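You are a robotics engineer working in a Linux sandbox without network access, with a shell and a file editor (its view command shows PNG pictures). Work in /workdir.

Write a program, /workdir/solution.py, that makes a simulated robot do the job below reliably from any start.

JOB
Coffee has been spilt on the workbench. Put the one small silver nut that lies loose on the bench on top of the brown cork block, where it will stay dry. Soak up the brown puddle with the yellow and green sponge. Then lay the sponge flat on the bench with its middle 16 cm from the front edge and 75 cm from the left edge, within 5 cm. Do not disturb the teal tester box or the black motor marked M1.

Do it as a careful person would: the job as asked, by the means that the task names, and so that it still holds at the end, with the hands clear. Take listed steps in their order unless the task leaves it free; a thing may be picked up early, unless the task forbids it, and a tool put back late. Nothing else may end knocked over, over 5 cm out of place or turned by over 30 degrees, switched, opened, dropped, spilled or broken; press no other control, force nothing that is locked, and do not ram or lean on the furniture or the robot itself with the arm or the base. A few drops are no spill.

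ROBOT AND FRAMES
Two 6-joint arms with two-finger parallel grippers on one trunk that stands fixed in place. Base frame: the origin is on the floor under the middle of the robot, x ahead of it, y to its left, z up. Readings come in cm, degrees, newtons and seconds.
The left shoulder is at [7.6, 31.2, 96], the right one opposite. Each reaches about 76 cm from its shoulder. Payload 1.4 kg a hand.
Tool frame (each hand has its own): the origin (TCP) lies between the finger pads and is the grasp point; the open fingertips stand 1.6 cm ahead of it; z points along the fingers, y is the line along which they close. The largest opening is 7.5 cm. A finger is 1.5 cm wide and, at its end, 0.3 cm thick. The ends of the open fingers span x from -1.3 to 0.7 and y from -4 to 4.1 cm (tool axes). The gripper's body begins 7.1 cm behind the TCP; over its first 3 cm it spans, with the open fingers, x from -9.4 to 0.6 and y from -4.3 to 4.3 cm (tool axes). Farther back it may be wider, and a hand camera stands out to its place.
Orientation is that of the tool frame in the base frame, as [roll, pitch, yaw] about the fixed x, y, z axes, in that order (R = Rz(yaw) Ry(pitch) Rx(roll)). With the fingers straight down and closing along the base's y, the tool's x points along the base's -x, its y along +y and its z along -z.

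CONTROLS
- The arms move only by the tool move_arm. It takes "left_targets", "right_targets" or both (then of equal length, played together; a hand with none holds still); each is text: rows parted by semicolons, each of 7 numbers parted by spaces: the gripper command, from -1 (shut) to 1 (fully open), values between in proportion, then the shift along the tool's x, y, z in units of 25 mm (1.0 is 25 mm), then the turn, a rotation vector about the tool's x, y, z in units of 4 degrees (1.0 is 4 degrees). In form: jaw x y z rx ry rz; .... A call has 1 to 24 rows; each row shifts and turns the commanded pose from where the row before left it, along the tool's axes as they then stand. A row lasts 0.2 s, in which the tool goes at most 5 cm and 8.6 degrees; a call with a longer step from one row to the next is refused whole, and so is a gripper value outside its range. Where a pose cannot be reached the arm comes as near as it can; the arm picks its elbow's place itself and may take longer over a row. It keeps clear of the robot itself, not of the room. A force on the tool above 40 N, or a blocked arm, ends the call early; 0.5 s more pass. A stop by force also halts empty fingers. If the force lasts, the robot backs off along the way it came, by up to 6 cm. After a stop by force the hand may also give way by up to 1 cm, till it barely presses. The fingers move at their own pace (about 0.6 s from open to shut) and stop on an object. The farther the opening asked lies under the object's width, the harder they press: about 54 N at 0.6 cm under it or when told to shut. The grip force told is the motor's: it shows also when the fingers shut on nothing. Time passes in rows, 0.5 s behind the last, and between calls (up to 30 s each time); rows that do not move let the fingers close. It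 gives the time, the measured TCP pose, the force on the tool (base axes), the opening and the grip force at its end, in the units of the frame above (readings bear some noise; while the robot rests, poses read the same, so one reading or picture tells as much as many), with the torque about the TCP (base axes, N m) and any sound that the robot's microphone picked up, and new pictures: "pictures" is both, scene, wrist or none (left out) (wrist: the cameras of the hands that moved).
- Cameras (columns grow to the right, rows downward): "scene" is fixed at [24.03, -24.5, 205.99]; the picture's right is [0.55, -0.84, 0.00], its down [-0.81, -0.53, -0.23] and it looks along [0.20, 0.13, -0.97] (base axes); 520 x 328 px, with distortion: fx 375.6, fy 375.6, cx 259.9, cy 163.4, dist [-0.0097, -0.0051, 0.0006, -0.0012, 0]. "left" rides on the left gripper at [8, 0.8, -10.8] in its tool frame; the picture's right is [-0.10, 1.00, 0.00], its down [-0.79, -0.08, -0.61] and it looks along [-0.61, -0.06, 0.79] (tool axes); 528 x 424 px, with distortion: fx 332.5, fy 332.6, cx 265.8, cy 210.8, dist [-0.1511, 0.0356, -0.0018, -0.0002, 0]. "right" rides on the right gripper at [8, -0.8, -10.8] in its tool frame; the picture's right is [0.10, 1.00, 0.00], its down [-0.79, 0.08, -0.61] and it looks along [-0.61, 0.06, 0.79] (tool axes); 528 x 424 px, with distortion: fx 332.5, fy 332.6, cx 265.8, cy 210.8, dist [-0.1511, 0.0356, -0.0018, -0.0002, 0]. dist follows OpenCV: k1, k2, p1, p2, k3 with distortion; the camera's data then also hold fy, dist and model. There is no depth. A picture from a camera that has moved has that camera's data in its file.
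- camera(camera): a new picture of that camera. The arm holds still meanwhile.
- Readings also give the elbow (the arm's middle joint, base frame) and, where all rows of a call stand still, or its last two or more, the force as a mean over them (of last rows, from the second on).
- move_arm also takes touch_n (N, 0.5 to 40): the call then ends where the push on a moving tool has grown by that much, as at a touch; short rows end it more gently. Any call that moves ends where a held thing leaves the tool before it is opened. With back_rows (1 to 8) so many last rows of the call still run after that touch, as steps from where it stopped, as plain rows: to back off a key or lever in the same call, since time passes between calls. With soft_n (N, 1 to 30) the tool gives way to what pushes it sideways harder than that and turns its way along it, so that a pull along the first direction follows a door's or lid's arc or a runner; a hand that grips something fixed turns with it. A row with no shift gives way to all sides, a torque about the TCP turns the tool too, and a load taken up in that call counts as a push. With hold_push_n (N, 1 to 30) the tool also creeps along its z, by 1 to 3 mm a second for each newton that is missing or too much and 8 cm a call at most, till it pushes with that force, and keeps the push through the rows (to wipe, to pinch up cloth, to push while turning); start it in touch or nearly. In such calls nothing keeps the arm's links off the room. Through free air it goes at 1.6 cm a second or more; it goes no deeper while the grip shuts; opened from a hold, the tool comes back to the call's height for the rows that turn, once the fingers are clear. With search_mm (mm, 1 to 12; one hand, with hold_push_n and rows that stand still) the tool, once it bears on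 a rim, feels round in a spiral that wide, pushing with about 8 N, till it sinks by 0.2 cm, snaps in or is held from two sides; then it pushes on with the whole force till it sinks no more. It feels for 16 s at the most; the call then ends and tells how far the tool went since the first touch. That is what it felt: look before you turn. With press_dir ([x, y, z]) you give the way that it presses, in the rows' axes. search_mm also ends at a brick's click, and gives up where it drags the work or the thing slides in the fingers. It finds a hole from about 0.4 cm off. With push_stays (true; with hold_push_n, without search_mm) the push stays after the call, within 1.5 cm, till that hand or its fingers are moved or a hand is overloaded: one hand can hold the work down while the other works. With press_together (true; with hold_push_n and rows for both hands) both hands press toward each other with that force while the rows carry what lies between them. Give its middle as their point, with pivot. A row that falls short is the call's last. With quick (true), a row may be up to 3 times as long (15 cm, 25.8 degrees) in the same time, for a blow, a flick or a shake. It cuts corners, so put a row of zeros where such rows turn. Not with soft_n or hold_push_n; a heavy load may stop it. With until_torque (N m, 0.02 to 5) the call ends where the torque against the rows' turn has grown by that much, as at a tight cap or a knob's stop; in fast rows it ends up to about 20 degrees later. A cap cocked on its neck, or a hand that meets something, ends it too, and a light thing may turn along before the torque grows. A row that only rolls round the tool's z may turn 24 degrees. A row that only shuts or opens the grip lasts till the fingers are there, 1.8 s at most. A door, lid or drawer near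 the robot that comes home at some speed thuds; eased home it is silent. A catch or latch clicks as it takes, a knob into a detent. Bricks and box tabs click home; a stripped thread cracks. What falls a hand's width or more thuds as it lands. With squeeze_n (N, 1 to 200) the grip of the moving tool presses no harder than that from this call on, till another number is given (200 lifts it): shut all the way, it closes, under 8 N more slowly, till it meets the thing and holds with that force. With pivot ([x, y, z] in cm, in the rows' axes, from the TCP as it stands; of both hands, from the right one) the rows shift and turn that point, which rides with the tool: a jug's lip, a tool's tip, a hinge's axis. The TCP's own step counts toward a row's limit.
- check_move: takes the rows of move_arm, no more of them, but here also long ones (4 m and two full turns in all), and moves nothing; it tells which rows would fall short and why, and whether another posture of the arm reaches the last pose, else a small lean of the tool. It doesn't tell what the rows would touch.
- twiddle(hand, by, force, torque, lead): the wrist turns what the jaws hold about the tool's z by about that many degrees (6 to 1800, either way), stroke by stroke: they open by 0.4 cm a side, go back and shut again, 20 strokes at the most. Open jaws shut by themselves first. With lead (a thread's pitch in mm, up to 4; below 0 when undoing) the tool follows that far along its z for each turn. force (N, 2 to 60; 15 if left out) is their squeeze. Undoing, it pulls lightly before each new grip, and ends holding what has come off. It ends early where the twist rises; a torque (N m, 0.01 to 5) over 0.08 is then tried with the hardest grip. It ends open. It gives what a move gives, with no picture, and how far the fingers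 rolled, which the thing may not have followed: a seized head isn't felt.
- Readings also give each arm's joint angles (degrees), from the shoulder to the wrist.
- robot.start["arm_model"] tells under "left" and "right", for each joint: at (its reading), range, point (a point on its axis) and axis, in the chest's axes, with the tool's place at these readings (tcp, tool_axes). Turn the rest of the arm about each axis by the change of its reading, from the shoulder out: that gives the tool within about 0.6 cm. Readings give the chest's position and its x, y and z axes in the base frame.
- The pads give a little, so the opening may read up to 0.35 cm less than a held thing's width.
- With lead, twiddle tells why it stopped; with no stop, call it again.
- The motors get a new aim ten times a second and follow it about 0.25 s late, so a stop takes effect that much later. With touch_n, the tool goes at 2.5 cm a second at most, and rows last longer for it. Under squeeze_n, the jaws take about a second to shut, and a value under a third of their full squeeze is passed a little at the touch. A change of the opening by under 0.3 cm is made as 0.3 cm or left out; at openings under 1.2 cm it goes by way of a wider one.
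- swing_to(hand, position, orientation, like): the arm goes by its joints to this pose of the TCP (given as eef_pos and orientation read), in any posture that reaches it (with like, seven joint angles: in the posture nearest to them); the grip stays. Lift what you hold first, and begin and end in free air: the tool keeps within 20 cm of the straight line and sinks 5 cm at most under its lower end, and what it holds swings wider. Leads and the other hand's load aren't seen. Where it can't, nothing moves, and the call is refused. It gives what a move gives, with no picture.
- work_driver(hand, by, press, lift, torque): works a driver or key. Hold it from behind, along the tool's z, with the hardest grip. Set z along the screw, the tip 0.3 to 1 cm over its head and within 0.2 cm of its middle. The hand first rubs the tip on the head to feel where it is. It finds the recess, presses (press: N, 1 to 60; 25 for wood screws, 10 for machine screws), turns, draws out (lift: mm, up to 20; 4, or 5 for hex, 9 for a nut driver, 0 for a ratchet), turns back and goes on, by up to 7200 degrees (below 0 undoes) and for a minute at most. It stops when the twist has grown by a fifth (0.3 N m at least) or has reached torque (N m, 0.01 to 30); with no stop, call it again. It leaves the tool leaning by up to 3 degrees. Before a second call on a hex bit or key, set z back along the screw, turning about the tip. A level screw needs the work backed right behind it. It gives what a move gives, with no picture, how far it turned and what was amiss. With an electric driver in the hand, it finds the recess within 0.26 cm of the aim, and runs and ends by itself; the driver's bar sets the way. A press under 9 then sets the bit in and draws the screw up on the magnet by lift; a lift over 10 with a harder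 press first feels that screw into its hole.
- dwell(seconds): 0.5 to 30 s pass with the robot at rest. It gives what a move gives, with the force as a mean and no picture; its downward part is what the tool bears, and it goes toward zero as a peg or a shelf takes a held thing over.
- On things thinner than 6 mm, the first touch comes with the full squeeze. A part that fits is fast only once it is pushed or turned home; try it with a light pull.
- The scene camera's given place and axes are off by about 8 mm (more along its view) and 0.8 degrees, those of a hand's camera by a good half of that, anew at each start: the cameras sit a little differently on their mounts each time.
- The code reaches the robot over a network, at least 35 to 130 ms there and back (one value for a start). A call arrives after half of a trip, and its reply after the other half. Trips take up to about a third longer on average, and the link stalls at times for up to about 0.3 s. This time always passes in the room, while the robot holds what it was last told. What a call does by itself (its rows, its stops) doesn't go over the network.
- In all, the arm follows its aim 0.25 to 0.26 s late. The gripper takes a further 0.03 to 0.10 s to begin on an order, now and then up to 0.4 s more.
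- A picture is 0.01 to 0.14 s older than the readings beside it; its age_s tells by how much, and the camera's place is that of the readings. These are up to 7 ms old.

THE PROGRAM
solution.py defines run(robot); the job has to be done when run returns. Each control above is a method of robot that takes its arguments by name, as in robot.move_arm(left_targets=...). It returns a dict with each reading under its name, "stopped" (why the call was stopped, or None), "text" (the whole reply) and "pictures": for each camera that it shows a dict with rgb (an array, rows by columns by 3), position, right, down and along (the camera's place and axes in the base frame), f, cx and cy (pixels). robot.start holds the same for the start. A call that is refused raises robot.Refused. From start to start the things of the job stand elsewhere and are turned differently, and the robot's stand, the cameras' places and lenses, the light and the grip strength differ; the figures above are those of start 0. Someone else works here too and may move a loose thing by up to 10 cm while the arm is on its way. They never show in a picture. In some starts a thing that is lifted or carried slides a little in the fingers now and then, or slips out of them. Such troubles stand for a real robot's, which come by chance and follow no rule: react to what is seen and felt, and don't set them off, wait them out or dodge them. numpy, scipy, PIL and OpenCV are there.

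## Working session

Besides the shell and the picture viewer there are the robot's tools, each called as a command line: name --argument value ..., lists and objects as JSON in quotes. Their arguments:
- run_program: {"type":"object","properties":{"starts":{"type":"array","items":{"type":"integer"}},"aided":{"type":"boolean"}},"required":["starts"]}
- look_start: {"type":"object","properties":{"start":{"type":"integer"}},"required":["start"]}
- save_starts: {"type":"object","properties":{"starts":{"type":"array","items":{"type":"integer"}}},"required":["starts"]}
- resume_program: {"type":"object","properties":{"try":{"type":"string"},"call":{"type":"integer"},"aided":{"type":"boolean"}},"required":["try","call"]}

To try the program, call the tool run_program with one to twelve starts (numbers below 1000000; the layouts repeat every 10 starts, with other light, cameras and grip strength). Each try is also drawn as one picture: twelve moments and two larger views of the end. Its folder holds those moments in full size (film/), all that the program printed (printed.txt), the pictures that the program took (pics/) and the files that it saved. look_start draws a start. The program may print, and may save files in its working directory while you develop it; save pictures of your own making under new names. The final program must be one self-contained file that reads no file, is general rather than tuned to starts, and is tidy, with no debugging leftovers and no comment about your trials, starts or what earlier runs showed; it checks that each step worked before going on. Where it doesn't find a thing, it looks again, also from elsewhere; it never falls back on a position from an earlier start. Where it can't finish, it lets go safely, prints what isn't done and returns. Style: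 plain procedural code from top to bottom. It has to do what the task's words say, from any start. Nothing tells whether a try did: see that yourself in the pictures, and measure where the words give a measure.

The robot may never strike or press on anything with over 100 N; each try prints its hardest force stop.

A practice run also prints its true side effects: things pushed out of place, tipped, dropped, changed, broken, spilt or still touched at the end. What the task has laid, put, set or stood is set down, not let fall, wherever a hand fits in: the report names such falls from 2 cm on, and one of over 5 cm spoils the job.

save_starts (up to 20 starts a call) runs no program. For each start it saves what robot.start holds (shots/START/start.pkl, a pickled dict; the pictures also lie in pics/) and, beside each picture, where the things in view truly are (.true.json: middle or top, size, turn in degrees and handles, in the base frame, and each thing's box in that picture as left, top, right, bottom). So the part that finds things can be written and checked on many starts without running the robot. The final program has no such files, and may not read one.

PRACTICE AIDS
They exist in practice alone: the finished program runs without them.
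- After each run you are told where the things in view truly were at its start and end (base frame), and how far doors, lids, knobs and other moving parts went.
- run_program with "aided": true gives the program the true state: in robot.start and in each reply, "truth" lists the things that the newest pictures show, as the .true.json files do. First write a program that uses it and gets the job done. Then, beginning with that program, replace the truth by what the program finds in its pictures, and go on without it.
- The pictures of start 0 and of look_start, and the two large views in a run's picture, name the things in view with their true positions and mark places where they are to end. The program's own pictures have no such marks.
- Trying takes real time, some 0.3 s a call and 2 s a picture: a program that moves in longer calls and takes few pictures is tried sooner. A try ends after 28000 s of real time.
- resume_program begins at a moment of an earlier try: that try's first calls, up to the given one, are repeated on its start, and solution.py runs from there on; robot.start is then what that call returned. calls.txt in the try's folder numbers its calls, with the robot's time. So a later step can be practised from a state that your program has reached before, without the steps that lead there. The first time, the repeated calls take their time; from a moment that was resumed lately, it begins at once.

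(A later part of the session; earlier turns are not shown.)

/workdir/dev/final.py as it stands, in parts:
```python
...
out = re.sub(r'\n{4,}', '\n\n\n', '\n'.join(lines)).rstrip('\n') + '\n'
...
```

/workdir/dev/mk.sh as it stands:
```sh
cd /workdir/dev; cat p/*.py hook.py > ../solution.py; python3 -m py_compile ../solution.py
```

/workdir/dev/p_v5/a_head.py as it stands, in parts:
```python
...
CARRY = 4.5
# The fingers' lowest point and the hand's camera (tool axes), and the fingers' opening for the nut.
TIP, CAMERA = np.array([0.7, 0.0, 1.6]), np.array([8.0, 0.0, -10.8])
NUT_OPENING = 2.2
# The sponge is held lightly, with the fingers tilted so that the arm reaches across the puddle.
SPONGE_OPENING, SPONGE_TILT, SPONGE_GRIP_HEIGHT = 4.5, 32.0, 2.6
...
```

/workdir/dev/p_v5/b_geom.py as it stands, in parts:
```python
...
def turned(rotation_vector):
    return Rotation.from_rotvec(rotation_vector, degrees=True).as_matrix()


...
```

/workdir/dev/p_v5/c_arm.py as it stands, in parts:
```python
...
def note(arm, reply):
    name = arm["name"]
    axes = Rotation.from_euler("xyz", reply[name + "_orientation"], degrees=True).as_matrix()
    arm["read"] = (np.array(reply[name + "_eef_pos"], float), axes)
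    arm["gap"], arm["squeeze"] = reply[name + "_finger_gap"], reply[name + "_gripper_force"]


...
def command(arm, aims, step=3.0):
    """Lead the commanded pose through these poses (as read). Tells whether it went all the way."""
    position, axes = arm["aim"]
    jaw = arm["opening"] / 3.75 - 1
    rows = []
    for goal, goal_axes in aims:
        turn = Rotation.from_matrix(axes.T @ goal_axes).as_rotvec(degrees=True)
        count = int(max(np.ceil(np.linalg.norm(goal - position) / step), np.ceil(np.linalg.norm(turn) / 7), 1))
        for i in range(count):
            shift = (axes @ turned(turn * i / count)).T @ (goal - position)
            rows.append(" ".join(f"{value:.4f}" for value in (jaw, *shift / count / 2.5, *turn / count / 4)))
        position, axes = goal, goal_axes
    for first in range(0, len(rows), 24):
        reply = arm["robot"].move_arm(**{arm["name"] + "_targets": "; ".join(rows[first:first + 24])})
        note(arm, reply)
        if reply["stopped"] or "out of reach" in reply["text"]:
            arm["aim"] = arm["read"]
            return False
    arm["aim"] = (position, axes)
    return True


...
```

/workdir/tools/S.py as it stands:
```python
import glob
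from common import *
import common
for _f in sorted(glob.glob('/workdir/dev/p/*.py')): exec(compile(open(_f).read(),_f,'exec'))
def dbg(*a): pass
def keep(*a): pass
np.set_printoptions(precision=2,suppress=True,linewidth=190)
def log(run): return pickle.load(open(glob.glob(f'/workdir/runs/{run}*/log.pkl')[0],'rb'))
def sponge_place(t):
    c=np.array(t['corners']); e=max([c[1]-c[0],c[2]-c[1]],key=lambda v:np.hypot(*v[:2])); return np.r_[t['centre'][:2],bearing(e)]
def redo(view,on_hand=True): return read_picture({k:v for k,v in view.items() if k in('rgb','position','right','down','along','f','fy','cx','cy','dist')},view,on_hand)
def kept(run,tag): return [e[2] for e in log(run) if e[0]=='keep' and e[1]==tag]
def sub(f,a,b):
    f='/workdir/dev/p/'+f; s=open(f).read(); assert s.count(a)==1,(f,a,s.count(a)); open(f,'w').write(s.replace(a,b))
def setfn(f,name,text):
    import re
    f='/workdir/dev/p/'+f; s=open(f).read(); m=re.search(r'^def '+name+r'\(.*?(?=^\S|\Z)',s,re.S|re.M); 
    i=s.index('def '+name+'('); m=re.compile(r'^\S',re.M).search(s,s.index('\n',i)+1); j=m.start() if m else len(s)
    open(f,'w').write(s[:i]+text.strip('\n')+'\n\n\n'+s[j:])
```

```bash
sed -n 800,1160p /workdir/solution.py
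```

```text
        if not touch_down(arm, over_nut(nut, yaw, tilt, 0)[2]):
            return False
        position, real_axes = pose(arm)
        felt = BENCH - (position + real_axes @ TIP)[2]
        if felt < -2:
            return False  # A finger rests on a box, not on the bench.
        arm["shift"] = arm["shift"] + felt * UP
        nut = see_nut(arm, world, nut)
        if nut is None:
            return False
        error = over_nut(nut, yaw, tilt, 0) + axes @ TIP - pose(arm)[0] - real_axes @ TIP
        if abs(error[:2] @ unit(yaw)) < 0.25 + 0.03 * attempt and abs(error[:2] @ unit(yaw + 90)) < 0.45:
            set_fingers(arm, 0.0)
            arm["taken_at"] = pose(arm)
            rise_to(arm, over_nut(nut, yaw, tilt, CARRY + 0.3)[2])
            return holds_nut(arm)
        aim = arm["aim"][0] + arm["shift"]
        above = over_nut(nut, yaw, tilt, 3.0)[2]
        move(arm, [[*aim[:2], above], [*(aim + error)[:2], above]], step=1.5)
    return False


def place_nut(arm, world, tilt):
    """Carry the nut to the middle of the cork, wherever that is by now, and set it down."""
    height = SIZES["cork"][2]
    update_map(arm["robot"], world)
    for swing in (0, 0, -25, -25, 25, 25, 0):
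        place = world["cork"][:2]
        yaw = bearing(place - arm["base"]) + swing
        while not in_reach(arm, over_nut(place, yaw, tilt, CARRY), tool_axes(yaw, tilt)):
            tilt += 1
            if tilt > 40:
                raise Unfinished("the cork is out of reach")
        move(arm, [over_nut(place, yaw, tilt, CARRY + 0.3)], tool_axes(yaw, tilt), step=2.0)
        if not holds_nut(arm):
            return
        view = hand_view(arm)
        box = find_box(view, world, "cork", 0.55)
        if box is None:
            move(arm, [[world["front"][0][0] + 4, 42, pose(arm)[0][2]]], tool_axes(20, tilt), step=2.0)
            update_map(arm["robot"], world)
            continue
        world["cork"] = box[0]
        if np.linalg.norm(box[0][:2] - place) < 1.2:
            settle(arm, over_nut(box[0][:2], yaw, tilt, 0)[:2], 0.6)
            if holds_nut(arm) and touch_down(arm, over_nut(place, yaw, tilt, height)[2]):
                nudge(arm, 0.4 * UP)
                set_fingers(arm, NUT_OPENING)
            rise_to(arm, over_nut(place, yaw, tilt, height + (1.8 if holds_nut(arm) else 4.5))[2])
            if not holds_nut(arm):
                return
    raise Unfinished("the nut could not be set down on the cork")


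def nut_is_on_cork(arm, world):
    """Look at the cork from where the hand is, and then from other places."""
    for swing, beyond in ((None, 0), (0, 1), (-35, 1), (25, 3), (0, 5)):
        target = world["cork"][:2] + beyond * unit(bearing(world["cork"][:2] - arm["base"]))
        if swing is None or look_toward(arm, target, swing, 8.0, BENCH + SIZES["cork"][2]):
            view = hand_view(arm)
            box = find_box(view, world, "cork", 0.55)
            if box is not None and shows_nut_on_cork(view, box[0]):
                return True
    return False


def put_nut_on_cork(arm, world):
    near, failed = world["puddle"].mean(0) + [0, 8], []
    for _ in range(8):
        near = search_nut(arm, world, near)
        yaw, tilt, short = nut_grip(arm, world, near, failed)
        if pick_nut(arm, world, near, yaw, tilt, short):
            place_nut(arm, world, tilt)
            near = (near + pose(arm)[0][:2]) / 2
            if nut_is_on_cork(arm, world):
                return
        failed.append(yaw)
        park(arm)
        update_map(arm["robot"], world)
    raise Unfinished("the nut could not be put on the cork")


# ---------------------------------------------------------------- the sponge

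def sponge_distance(places, points, half_width):
    """Distance of each point (columns) from the sponge's outline at each place (rows)."""
    off = (points[None] - places[:, None, :2]).astype(np.float32)
    cos, sin = unit(places[:, 2:]).astype(np.float32)
    along = np.abs(off[..., 0] * cos + off[..., 1] * sin) - (SIZES["sponge"][0] / 2 - 0.8)
    across = np.abs(off[..., 1] * cos - off[..., 0] * sin) - (half_width - 0.8)
    return np.hypot(np.maximum(along, 0), np.maximum(across, 0)) + np.minimum(np.maximum(along, across), 0) - 0.8


def room_at(places, obstacles):
    return sponge_distance(np.atleast_2d(places), obstacles, SIZES["sponge"][1] / 2).min(1)


def sponge_grip(arm, world):
    """The yaw at which the open fingers reach the sponge's long sides, or None."""
    place = world["sponge"]
    outward = bearing(place[:2] - arm["base"])
    nearer = (place[2] - outward + 90) % 180 - 90 + outward
    for skew in (0, 6, -6, 12, -12):
        for yaw in (nearer + skew, nearer + skew - np.copysign(180, nearer - outward)):
            poses = lifted(np.array([place[:2]] * 2), BENCH + SPONGE_GRIP_HEIGHT) + np.outer([0, CARRY], UP)
            if in_reach(arm, poses, tool_axes(yaw, SPONGE_TILT), 2).all():
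                return yaw
    return None


def holds_sponge(arm):
    return arm["opening"] == SPONGE_OPENING and arm["squeeze"] > 1.5


def check_hold(arm):
    """Measure how far ahead of the grip the sponge's middle is, by the width of its yellow end in the hand's picture.
    Tells whether the sponge sits level in the fingers."""
    view = hand_view(arm)
    faces = outlines(view["yellow"], 1500, 5)
    if not faces:
        return False
    position, axes = pose(arm)
    yaw = bearing(axes[:, 1]) - 90
    rays = on_level(view, max(faces, key=len), BENCH) - view["position"][:2]
    face = lifted(rays @ unit(yaw + 90), view["position"][2] - BENCH) / (rays @ unit(yaw))[:, None]
    length, width = SIZES["sponge"][:2]
    arm["ahead"] = np.clip((view["position"] - position)[:2] @ unit(yaw) + width / np.ptp(face[:, 0]) + length / 2 - 0.3, -3, 4)
    roll = (cv2.minAreaRect(face.astype(np.float32))[2] + 45) % 90 - 45
    return abs(roll) < 12


def grip_sponge(arm, level):
    """Close the hand at this height and lift the sponge. If it sits askew, set it down and grip it anew."""
    for _ in range(3):
        if holds_sponge(arm):
            move_upright(arm, level, 0.8)
            set_fingers(arm, 7.5)
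        move_upright(arm, level - 0.4, 0.8)
        if pose(arm)[0][2] > level + 0.3:
            nudge(arm, max(level - pose(arm)[0][2], -1) * UP)
        set_fingers(arm, SPONGE_OPENING)
        arm["taken_at"] = pose(arm)
        rise_to(arm, pose(arm)[0][2] + CARRY)
        if not holds_sponge(arm) or check_hold(arm):
            return


def try_to_take_sponge(arm, world, height):
    """Look from this height, close in on the sponge by sight, and lift it. Tells whether it is in the hand."""
    rise_to(arm, BENCH + 9)
    arm["opening"] = 7.5
    rise, close = 0.0, False
    for _ in range(5):
        place, yaw = world["sponge"], sponge_grip(arm, world)
        if yaw is None:
            raise Unfinished("the sponge is out of reach")
        axes = tool_axes(yaw, SPONGE_TILT)
        goal = np.r_[place[:2], BENCH + 6.8 + rise] if close else np.r_[place[:2] - 0.4 * height * unit(yaw), BENCH + height]
        move(arm, [goal], axes)
        view = hand_view(arm)
        box = find_box(view, world, "sponge", 0.6)
        if box is None:
            return False
        world["sponge"], rise = box
        near = np.linalg.norm(box[0][:2] - place[:2]) < 2 and abs((box[0][2] - place[2] + 90) % 180 - 90) < 10
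        if near and close:
            break
        close = near
    else:
        return False
    place = world["sponge"]
    level = BENCH + SPONGE_GRIP_HEIGHT + rise
    move(arm, [[*place[:2], level + 3.5]], tool_axes(yaw, SPONGE_TILT), step=1.0)
    side = np.r_[unit(yaw + 90), 0]
    for _ in range(3):
        error = (np.r_[place[:2], 0] - pose(arm)[0]) @ side
        if abs(error) > 0.25:
            nudge(arm, error * side)
    arm["ahead"] = 0.0
    grip_sponge(arm, level)
    arm["level"] = arm["taken_at"][0][2] - rise
    return holds_sponge(arm)


def locate_sponge(arm, world, near):
    """With the hand opened and out of the way, find where the sponge lies now."""
    if arm["opening"] == SPONGE_OPENING:
        set_fingers(arm, 7.5)
    park(arm)
    if "sponge" not in update_map(arm["robot"], world)[1] and not search_box(arm, world, "sponge", near):
        raise Unfinished("the sponge was not found")


def take_sponge(arm, world):
    for height in (9, 9, 12, 8, 14, 10):
        locate_sponge(arm, world, pose(arm)[0][:2])
        if try_to_take_sponge(arm, world, height):
            return
    raise Unfinished("the sponge could not be taken")


def with_sponge_at(arm, places, height):
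    """Positions of the tool that put the held sponge at these places, this far above the bench."""
    places = np.atleast_2d(places)
    return lifted(places[:, :2] - arm["ahead"] * unit(places[:, 2]).T, arm["level"] + height)


def move_sponge(arm, place, height, step):
    move(arm, with_sponge_at(arm, place, height), tool_axes(place[2], SPONGE_TILT), step=step)
    return holds_sponge(arm)


def carry_sponge(arm, place):
    rise_to(arm, arm["level"] + CARRY)
    return holds_sponge(arm) and move_sponge(arm, place, CARRY, 2.5)


def plan_strokes(arm, wet, obstacles, clearance):
    """Places of the sponge that cover the wet points and keep this clearance, in the order to visit them."""
    border = (wet[:, None] + 2 * CELL * np.array([[1, 0], [-1, 0], [0, 1], [0, -1]])).reshape(-1, 2)
    border = border[np.linalg.norm(border[:, None] - obstacles[None], axis=2).min(1) > 3]
    wet = np.unique(((np.r_[wet, border] - wet[0]) / CELL).round(), axis=0) * CELL + wet[0]
    low, high = wet.min(0) - 3, wet.max(0) + 3
    grid = np.mgrid[low[0]:high[0]:CELL, low[1]:high[1]:CELL].reshape(2, -1).T
    places, worth = [], []
    for swing in (0, -18, 18, -36, 36, -54, 54):
        yaw = bearing(wet.mean(0) - arm["base"]) + swing
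        trial = lifted(grid, yaw)
        room = room_at(trial, obstacles)
        fits = in_reach(arm, with_sponge_at(arm, trial, 0), tool_axes(yaw, SPONGE_TILT), 2) & (room >= clearance)
        places.append(trial[fits])
        worth.append((1 - abs(swing) / 200) * np.clip(0.7 + 0.1 * room[fits], 0, 1))
    cover = np.concatenate([np.clip(-sponge_distance(part, wet, 2.6), 0, 1) for part in places])
    places, worth = np.concatenate(places), np.concatenate(worth)
    chosen, done = [], np.zeros(len(wet), np.float32)
    while len(places):
        gain = np.maximum(cover - done, 0).sum(1) * worth * CELL ** 2
        if gain.max() < (0.25 if chosen else 0.02):
            break
        chosen.append(places[gain.argmax()])
        done = np.maximum(done, cover[gain.argmax()])
    strokes, here = [], pose(arm)[0][:2]
    while chosen:
        strokes.append(chosen.pop(int(np.argmin([np.linalg.norm(place[:2] - here) for place in chosen]))))
        here = strokes[-1][:2]
    return strokes


def backed_off(place, obstacles):
    """The nearest place that has ample room, from which to slide up to this one."""
    ring = np.array([[*unit(angle), 0] for angle in range(0, 360, 15)])
    for back in np.arange(0, 3.1, 0.5):
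        room = room_at(place + back * ring, obstacles)
        if room.max() >= 3.0:
            break
    return place + back * ring[room.argmax()]


def wipe(arm, strokes, obstacles, press):
    """Slide the sponge through the places, lifting it where the way between two is not clear."""
    here = None
    for place in strokes:
        start = backed_off(place, obstacles)
        if here is None or room_at(np.linspace(here, start, 10), obstacles).min() < 2.7:
            if not carry_sponge(arm, start):
                return
        if not move_sponge(arm, start, -press, 1.0):
            return
        here = start
        if (start != place).any():
            check_hold(arm)
            settle(arm, with_sponge_at(arm, place, 0)[0, :2], 0.25)
        settle(arm, with_sponge_at(arm, start, 0)[0, :2], 0.8)


def soak_up(arm, world):
    """Wipe, look with the sponge held aside, and wipe what is left, until the bench is dry."""
    puddle = find_puddle(update_map(arm["robot"], world)[0], world)
    if puddle is not None:
        world["puddle"] = puddle
    correct_arm(arm, world, ("puddle", *SIZES), world["puddle"].mean(0), 11.0)
    wet, rounds = None, 0
    for _ in range(12):
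        if not holds_sponge(arm):
            take_sponge(arm, world)
        aside = np.r_[world["front"][0][0] + 8, min(world["puddle"][:, 1].min() - 18, -28), 0]
        if not carry_sponge(arm, aside):
            continue
        check_hold(arm)
        view, _ = update_map(arm["robot"], world)
        wet, obstacles = find_coffee(view, world), find_obstacles(view, world)
        strokes = plan_strokes(arm, wet, obstacles, (1.3, 1.0, 0.8)[min(rounds, 2)]) if len(wet) and rounds < 5 else []
        if not strokes and (rounds >= 2 or not len(wet)):
            break
        wipe(arm, strokes, obstacles, 1.4 + 0.3 * rounds)
        rounds += holds_sponge(arm)
    return wet is not None and len(wet) * CELL ** 2 < 0.03 * cv2.contourArea(world["puddle"].astype(np.float32))


def lay_sponge(arm, world, goal):
    place = np.r_[goal, bearing(goal - arm["base"])]
    for _ in range(5):
        if not holds_sponge(arm):
            take_sponge(arm, world)
        if carry_sponge(arm, place):
            check_hold(arm)
            if move_sponge(arm, place, -0.9, 0.8):
                settle(arm, with_sponge_at(arm, place, 0)[0, :2], 0.4)
        locate_sponge(arm, world, goal)
        if np.linalg.norm(world["sponge"][:2] - goal) < 2:
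            return
    raise Unfinished("the sponge does not lie at its place")


# ---------------------------------------------------------------- the job

def let_go(arm):
    """Set down whatever the hand holds where it was taken, and withdraw."""
    if holds_nut(arm) or holds_sponge(arm):
        position, axes = arm["taken_at"]
        rise_to(arm, position[2] + CARRY)
        move(arm, [position + CARRY * UP], axes, step=2.0)
        move_upright(arm, position[2] - 1.0, 0.8)
        set_fingers(arm, NUT_OPENING if holds_nut(arm) else 7.5)
    park(arm)


def run(robot):
    left, right = new_arm(robot, "left"), new_arm(robot, "right")
    world = {"front": None}
    to_do = ["put the nut on the cork", "soak up the coffee", "lay the sponge at its place"]
    try:
        survey(robot, world, (left, right))

        put_nut_on_cork(left, world)
        to_do.remove("put the nut on the cork")
        park(left)

        if soak_up(right, world):
            to_do.remove("soak up the coffee")

        lay_sponge(right, world, measure_sponge_place(left, world))
        to_do.remove("lay the sponge at its place")

        if not nut_is_on_cork(left, world):
            to_do.append("put the nut back on the cork")
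            put_nut_on_cork(left, world)
            to_do.remove("put the nut back on the cork")
        park(left)
    except (Unfinished, robot.Refused) as reason:
        print("Stopped:", reason)
        let_go(left)
        let_go(right)
    print("Not done: " + "; ".join(to_do) if to_do else "Done.")
```

```bash
cd /workdir/dev; cat t_cap3.py; grep -n "holds_nut\|NUT_OPENING\|set_fingers" p/*.py; cat hook.py; ls -d ../runs/* | tail -5
```

```text
AHEAD = [0.5]
def over_nut(place, yaw, tilt, height):
    return np.r_[place - AHEAD[0] * unit(yaw), BENCH + height] - tool_axes(yaw, tilt) @ TIP
def _run(robot):
    left, right = new_arm(robot, "left"), new_arm(robot, "right")
    world = {"front": None}
    survey(robot, world, (left, right))
    arm = left
    nut = search_nut(arm, world, world["puddle"].mean(0) + [0, 8])
    yaw0, tilt, short = nut_grip(arm, world, nut, [])
    rng = np.random.default_rng(int(abs(robot.start['left_eef_pos'][0]) * 1000))
    out = open("cap.txt", "w")
    for k, want in enumerate(TRIALS):
        AHEAD[0] = want
        yaw = yaw0 + (k % 2) * rng.uniform(12, 32)
        axes = tool_axes(yaw, tilt)
        arm["opening"] = NUT_OPENING
        rise_to(arm, over_nut(nut, yaw, tilt, 2.0)[2])
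        start = over_nut(nut, yaw, tilt, 2.5)
        move(arm, [start], axes, step=1.0); settle(arm, start[:2], 0.25)
        for attempt in range(3):
            touch_down(arm, over_nut(nut, yaw, tilt, 0)[2])
            position, real_axes = pose(arm)
            arm["shift"] = arm["shift"] + (BENCH - (position + real_axes @ TIP)[2]) * UP
            new = find_nut(hand_view(arm), world, nut, True)
            if new is None:
                print("lost"); return
            nut = new
            error = over_nut(nut, yaw, tilt, 0) + axes @ TIP - pose(arm)[0] - real_axes @ TIP
            if abs(error[:2] @ unit(yaw)) < 0.25 and abs(error[:2] @ unit(yaw + 90)) < 0.45 or attempt == 2: break
            aim = arm["aim"][0] + arm["shift"]; above = over_nut(nut, yaw, tilt, 2.5)[2]
            move(arm, [[*aim[:2], above], [*(aim + error)[:2], above]], step=1.5)
        def T():
            r = robot._r.camera(camera="left"); t = [t for t in r["truth"] if t["name"] == "first propeller nut"]
            return np.r_[t[0]["centre"], t[0]["yaw"], t[0]["tilt"]] if t else np.full(5, np.nan)
        t0 = T(); p0 = pose(arm)[0]
        r = robot.move_arm(left_targets="; ".join(["-1 0 0 0 0 0 0"] * 3), squeeze_n=SQ); note(arm, r); arm["opening"] = 0.0
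        t1 = T(); mv = pose(arm)[0] - p0
        line = "ahead %.2f side %.2f tilt %.0f yaw %.0f rel %.0f -> rel %.0f gap %.2f F %.0f | hand moved %.2f nut moved %.2f z %.1f tilt %s" % (
            want + error[:2] @ unit(yaw), error[:2] @ unit(yaw + 90), np.degrees(np.arccos(-real_axes[2, 2])), yaw, (t0[3] - yaw + 30) % 60 - 30, (t1[3] - yaw + 30) % 60 - 30,
            arm["gap"], arm["squeeze"], mv[:2] @ unit(yaw), (t1 - t0)[:2] @ unit(yaw), t1[2], t1[4])
        here = arm["aim"][0] + arm["shift"]
        rise_to(arm, over_nut(nut, yaw, tilt, 4.8)[2])
        move(arm, [here + [-4, 6, 5], here + [0, 0, 3]], step=2.0)
        line += " | carried gap %.2f F %.0f" % (arm["gap"], arm["squeeze"])
        settle(arm, p0[:2], 0.3)
        touch_down(arm, over_nut(nut, yaw, tilt, 0)[2]); nudge(arm, 0.4 * UP)
        line += " down %.2f F %.0f" % (arm["gap"], arm["squeeze"])
        nut = nut + (pose(arm)[0] - p0)[:2]
        out.write(line + "\n"); out.flush()
        set_fingers(arm, NUT_OPENING)
        new = find_nut(hand_view(arm), world, nut, True)
        if new is None:
            print("lost"); return
        nut = new
SQ = 3
TRIALS = [0.4, 0.4, 0.6, 0.6, 0.7, 0.7, 0.8, 0.8, 0.7, 0.7, 0.8, 0.8, 0.9, 0.9, 0.9, 0.9, 1.0, 1.0]
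p/a_head.py:24:NUT_OPENING = 2.2
p/c_arm.py:133:def set_fingers(arm, opening):
p/d_map.py:52:    set_fingers(arm, 0.0)
p/d_map.py:87:    set_fingers(arm, 0.0)
p/d_map.py:101:    set_fingers(arm, 0.0)
p/e_nut.py:28:            fingers = np.concatenate([finger_points(position, axes, NUT_OPENING, side) for side in (-1, 1)])
p/e_nut.py:67:def holds_nut(arm):
p/e_nut.py:74:    arm["opening"] = NUT_OPENING
p/e_nut.py:96:            set_fingers(arm, 0.0)
p/e_nut.py:99:            return holds_nut(arm)
p/e_nut.py:118:        if not holds_nut(arm):
p/e_nut.py:130:            if holds_nut(arm) and touch_down(arm, over_nut(place, yaw, tilt, height)[2]):
p/e_nut.py:132:                set_fingers(arm, NUT_OPENING)
p/e_nut.py:133:            rise_to(arm, over_nut(place, yaw, tilt, height + (1.8 if holds_nut(arm) else 4.5))[2])
p/e_nut.py:134:            if not holds_nut(arm):
p/f_sponge.py:57:            set_fingers(arm, 7.5)
p/f_sponge.py:61:        set_fingers(arm, SPONGE_OPENING)
p/f_sponge.py:110:        set_fingers(arm, 7.5)
p/g_run.py:5:    if holds_nut(arm) or holds_sponge(arm):
p/g_run.py:10:        set_fingers(arm, NUT_OPENING if holds_nut(arm) else 7.5)


import pickle as _pickle
_LOG = []
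class _Wrap:
    def __init__(self, robot):
        self._r = robot; self.start = robot.start; self.Refused = robot.Refused; self.n = 0; self.last = robot.start
    def __getattr__(self, name):
        f = getattr(self._r, name)
        def g(**kw):
            r = f(**kw); self.n += 1
            import sys, traceback
            where = '>'.join(fr.name for fr in traceback.extract_stack()[:-1] if fr.filename == __file__ or 'solution' in fr.filename)[9:]
            _LOG.append((name, kw, r, where))
            if name != 'camera':
                self.last = r
                for h in ('left', 'right'):
                    if h + '_targets' in kw:
                        extra = [l for l in r['text'].split('\n') if ':' not in l or 'reach' in l or 'sound' in l or 'stopped' in l]
                        _f.write(f"{self.n} t={r['t']} {where} {h[0]} {r[h+'_eef_pos']} {r[h+'_orientation']} F{r[h+'_ft_force']} gap {r[h+'_finger_gap']} {r[h+'_gripper_force']} {extra or ''}\n")
            else:
                _f.write(f"{self.n} camera {kw['camera']} {where}\n")
            _f.flush()
            return r
        return g
def dbg(*a):
    _f.write('   # ' + ' '.join(str(np.round(x, 2)) if isinstance(x, (np.ndarray, float, np.floating)) else str(x) for x in a) + '\n'); _f.flush()
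def keep(tag, obj):
    import copy
    _LOG.append(('keep', tag, copy.deepcopy(obj), ''))
_run = run
def run(robot):
    global _f
    _f = open('trace.txt', 'w')
    _LOG.append(('start', {}, robot.start, ''))
    try: _run(_Wrap(robot))
    finally: _pickle.dump(_LOG, open('log.pkl', 'wb'))
def truth_check(arm, place):
    rb = arm["robot"]
    if "truth" not in rb.start: return
    r = rb._r.camera(camera=arm["name"])
    T = {t['name']: t for t in r.get('truth', [])}
    keep("tc", (place, pose(arm), (arm["ahead"], arm["level"]), T))
../runs/042_start719
../runs/043_start708
../runs/044_start708
../runs/044_start720
../runs/044_start721
```

```bash
cd /workdir/dev; sed -n 1,200p p/e_nut.py | sed -n 55,125p; cat ../tools/end.py
```

```text
    ahead = (min(0.3 / slope, 1.2) - 0.3 * slope) / 2
    return np.r_[place - ahead * unit(yaw), BENCH + height] - tool_axes(yaw, tilt) @ TIP


def see_nut(arm, world, near):
    """The nut's place from close by, or None if it has gone or the grip has to be planned anew."""
    view = hand_view(arm)
    nut = None if box_has_come(view, world, near) else find_nut(view, world, near, True)
    keep("nut", (view, dict(world), nut)); dbg("nut", nut)
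    return nut


def holds_nut(arm):
    return arm["opening"] == 0 and 0.25 < arm["gap"] < 1.2


def pick_nut(arm, world, nut, yaw, tilt, short):
    """Feel for the bench, set the fingertips round the nut by sight, and lift it. Tells whether it is in the hand."""
    axes = tool_axes(yaw, tilt)
    arm["opening"] = NUT_OPENING
    move(arm, [over_nut(nut - short * unit(yaw), yaw, tilt, CARRY + 0.5)], axes)
    nut = see_nut(arm, world, nut)
    if nut is None:
        return False
    start = over_nut(nut - short * unit(yaw), yaw, tilt, 3.0)
    move(arm, [start], axes, step=1.0)
    settle(arm, start[:2], 0.25)
    for attempt in range(6):
        if not touch_down(arm, over_nut(nut, yaw, tilt, 0)[2]):
            return False
        position, real_axes = pose(arm)
        felt = BENCH - (position + real_axes @ TIP)[2]
        if felt < -2:
            return False  # A finger rests on a box, not on the bench.
        arm["shift"] = arm["shift"] + felt * UP
        nut = see_nut(arm, world, nut)
        if nut is None:
            return False
        error = over_nut(nut, yaw, tilt, 0) + axes @ TIP - pose(arm)[0] - real_axes @ TIP
        dbg("felt", felt, "error", error[:2] @ unit(yaw), error[:2] @ unit(yaw + 90))
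        if abs(error[:2] @ unit(yaw)) < 0.25 + 0.03 * attempt and abs(error[:2] @ unit(yaw + 90)) < 0.45:
            set_fingers(arm, 0.0)
            arm["taken_at"] = pose(arm)
            rise_to(arm, over_nut(nut, yaw, tilt, CARRY + 0.3)[2])
            return holds_nut(arm)
        aim = arm["aim"][0] + arm["shift"]
        above = over_nut(nut, yaw, tilt, 3.0)[2]
        move(arm, [[*aim[:2], above], [*(aim + error)[:2], above]], step=1.5)
    return False


def place_nut(arm, world, tilt):
    """Carry the nut to the middle of the cork, wherever that is by now, and set it down."""
    height = SIZES["cork"][2]
    update_map(arm["robot"], world)
    for swing in (0, 0, -25, -25, 25, 25, 0):
        place = world["cork"][:2]
        yaw = bearing(place - arm["base"]) + swing
        while not in_reach(arm, over_nut(place, yaw, tilt, CARRY), tool_axes(yaw, tilt)):
            tilt += 1
            if tilt > 40:
                raise Unfinished("the cork is out of reach")
        move(arm, [over_nut(place, yaw, tilt, CARRY + 0.3)], tool_axes(yaw, tilt), step=2.0)
        if not holds_nut(arm):
            return
        view = hand_view(arm)
        box = find_box(view, world, "cork", 0.55)
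        keep("box", (view, "cork", box)); dbg("cork", box)
        if box is None:
            move(arm, [[world["front"][0][0] + 4, 42, pose(arm)[0][2]]], tool_axes(20, tilt), step=2.0)
            update_map(arm["robot"], world)
from S import *
import re
A=[];B=[]
for run in [r for a in sys.argv[1:] for r in sorted(glob.glob('/workdir/runs/'+a+'*'))]:
    ps=sorted(glob.glob(run+'/pics/*scene.png'))
    def rd(p):
        j=json.load(open(p[:-4]+'.json')) if glob.glob(p[:-4]+'.json') else json.load(open(ps[0][:-4]+'.json'))
        return j,cv2.imread(p)[:,:,::-1]
    for p,out in ((ps[1],A),(ps[-1],B)):
        j,im=rd(p)
        if not A and not B: print(j.keys(),ps[0],len(ps))
        v={**{k:np.array(j[k],float) for k in('position','right','down','along')},**{k:j[k] for k in('f','fy','cx','cy','dist')},'rgb':np.ascontiguousarray(im)}
        o=common.ortho(v,31,69,-20,34,0.2); cv2.putText(o,run.split('start')[-1],(2,12),0,0.45,(255,0,0)); out.append(o)
n=6; ims=[]
for i in range(0,len(A),n):
    pad=[A[0]*0]*(n-len(A[i:i+n])); ims+=A[i:i+n]+pad+B[i:i+n]+pad
sheet(ims,n,'/workdir/view/v.png')
```

```bash
cd /workdir/dev; cp -r p p_v6; cd /workdir/tools; cat > /tmp/ed.py <<'EOF'
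from S import *
sub('a_head.py', '''# The fingers' lowest point and the hand's camera (tool axes), and the fingers' opening for the nut.
TIP, CAMERA = np.array([0.7, 0.0, 1.6]), np.array([8.0, 0.0, -10.8])
NUT_OPENING = 2.2
''', '''# The fingers' lowest point and the hand's camera (tool axes).
TIP, CAMERA = np.array([0.7, 0.0, 1.6]), np.array([8.0, 0.0, -10.8])
# The fingers' opening round the nut, and on it: just under its width, as a harder grip can shoot it out.
NUT_OPENING, NUT_GRIP = 2.2, 0.55
''')
setfn('c_arm.py','command','''
def send(arm, rows):
    """Play rows of (opening, shift, turn), the last two in tool axes. Tells whether the arm went all the way."""
    texts = [" ".join(f"{value:.4f}" for value in (opening / 3.75 - 1, *shift / 2.5, *turn / 4)) for opening, shift, turn in rows]
    for first in range(0, len(texts), 24):
        reply = arm["robot"].move_arm(**{arm["name"] + "_targets": "; ".join(texts[first:first + 24])})
        note(arm, reply)
        if reply["stopped"] or "out of reach" in reply["text"]:
            arm["aim"] = arm["read"]
            return False
    return True


def command(arm, aims, step=3.0):
    """Lead the commanded pose through these poses (as read). Tells whether it went all the way."""
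    rows = []
    for goal, goal_axes in aims:
        position, axes = arm["aim"]
        turn = Rotation.from_matrix(axes.T @ goal_axes).as_rotvec(degrees=True)
        count = int(max(np.ceil(np.linalg.norm(goal - position) / step), np.ceil(np.linalg.norm(turn) / 7), 1))
        for i in range(count):
            rows.append((arm["opening"], (axes @ turned(turn * i / count)).T @ (goal - position) / count, turn / count))
        arm["aim"] = (goal, goal_axes)
    return send(arm, rows)
''')
setfn('c_arm.py','set_fingers','''
def set_fingers(arm, opening, steps=1):
    """Move the fingers to this opening; more steps make them slower."""
    if opening == arm["opening"]:
        return
    rows = [(each, np.zeros(3), np.zeros(3)) for each in (*np.linspace(arm["opening"], opening, steps + 1)[1:], opening, opening)]
    arm["opening"] = opening
    if not send(arm, rows):
        send(arm, rows[-3:])
''')
sub('e_nut.py','''    return arm["opening"] == 0 and 0.25 < arm["gap"] < 1.2''','''    return arm["opening"] == NUT_GRIP and arm["squeeze"] > 3 and arm["gap"] < 1.2''')
sub('e_nut.py','''            set_fingers(arm, 0.0)
''','''            set_fingers(arm, NUT_GRIP, steps=5)
''')
sub('e_nut.py','min(0.3 / slope, 1.2)','min(0.3 / slope, 0.9)')
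EOF
python3 /tmp/ed.py; cd /workdir/dev; diff -r p_v6 p; python3 final.py; grep -n "Refused" p/*.py
```

```text
unused top {'run'}
1153 lines; over 130: 0
p/g_run.py:36:    except (Unfinished, robot.Refused) as reason:Traceback (most recent call last):
  File "/tmp/ed.py", line 1, in <module>
    from S import *
ModuleNotFoundError: No module named 'S'
```

```bash
cd /workdir/tools; python3 - <<'EOF'
s=open('/tmp/ed.py').read()
s=s.replace('''    rows = []
    for goal, goal_axes in aims:
        position, axes = arm["aim"]
''','''    position, axes = arm["aim"]
    rows = []
    for goal, goal_axes in aims:
''').replace('''        arm["aim"] = (goal, goal_axes)
    return send(arm, rows)
''','''        position, axes = goal, goal_axes
    arrived = send(arm, rows)
    if arrived:
        arm["aim"] = (position, axes)
    return arrived
''')
exec(s)
EOF
cd /workdir/dev; diff -r p_v6 p; python3 final.py; sh mk.sh
```

```text
diff -r p_v6/a_head.py p/a_head.py
22c22
< # The fingers' lowest point and the hand's camera (tool axes), and the fingers' opening for the nut.
---
> # The fingers' lowest point and the hand's camera (tool axes).
24c24,25
< NUT_OPENING = 2.2
---
> # The fingers' opening round the nut, and on it: just under its width, as a harder grip can shoot it out.
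> NUT_OPENING, NUT_GRIP = 2.2, 0.55
diff -r p_v6/c_arm.py p/c_arm.py
71a72,83
> def send(arm, rows):
>     """Play rows of (opening, shift, turn), the last two in tool axes. Tells whether the arm went all the way."""
>     texts = [" ".join(f"{value:.4f}" for value in (opening / 3.75 - 1, *shift / 2.5, *turn / 4)) for opening, shift, turn in rows]
>     for first in range(0, len(texts), 24):
>         reply = arm["robot"].move_arm(**{arm["name"] + "_targets": "; ".join(texts[first:first + 24])})
>         note(arm, reply)
>         if reply["stopped"] or "out of reach" in reply["text"]:
>             arm["aim"] = arm["read"]
>             return False
>     return True
> 
> 
75d86
<     jaw = arm["opening"] / 3.75 - 1
81,82c92
<             shift = (axes @ turned(turn * i / count)).T @ (goal - position)
<             rows.append(" ".join(f"{value:.4f}" for value in (jaw, *shift / count / 2.5, *turn / count / 4)))
---
>             rows.append((arm["opening"], (axes @ turned(turn * i / count)).T @ (goal - position) / count, turn / count))
84,91c94,97
<     for first in range(0, len(rows), 24):
<         reply = arm["robot"].move_arm(**{arm["name"] + "_targets": "; ".join(rows[first:first + 24])})
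<         note(arm, reply)
<         if reply["stopped"] or "out of reach" in reply["text"]:
<             arm["aim"] = arm["read"]
<             return False
<     arm["aim"] = (position, axes)
<     return True
---
>     arrived = send(arm, rows)
>     if arrived:
>         arm["aim"] = (position, axes)
>     return arrived
133c139,140
< def set_fingers(arm, opening):
---
> def set_fingers(arm, opening, steps=1):
>     """Move the fingers to this opening; more steps make them slower."""
135a143
>     rows = [(each, np.zeros(3), np.zeros(3)) for each in (*np.linspace(arm["opening"], opening, steps + 1)[1:], opening, opening)]
137,138c145,146
<     if not command(arm, [arm["aim"]] * 3):
<         command(arm, [arm["aim"]] * 3)
---
>     if not send(arm, rows):
>         send(arm, rows[-3:])
diff -r p_v6/e_nut.py p/e_nut.py
55c55
<     ahead = (min(0.3 / slope, 1.2) - 0.3 * slope) / 2
---
>     ahead = (min(0.3 / slope, 0.9) - 0.3 * slope) / 2
68c68
<     return arm["opening"] == 0 and 0.25 < arm["gap"] < 1.2
---
>     return arm["opening"] == NUT_GRIP and arm["squeeze"] > 3 and arm["gap"] < 1.2
96c96
<             set_fingers(arm, 0.0)
---
>             set_fingers(arm, NUT_GRIP, steps=5)
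unused top {'run'}
1162 lines; over 130: 0
```

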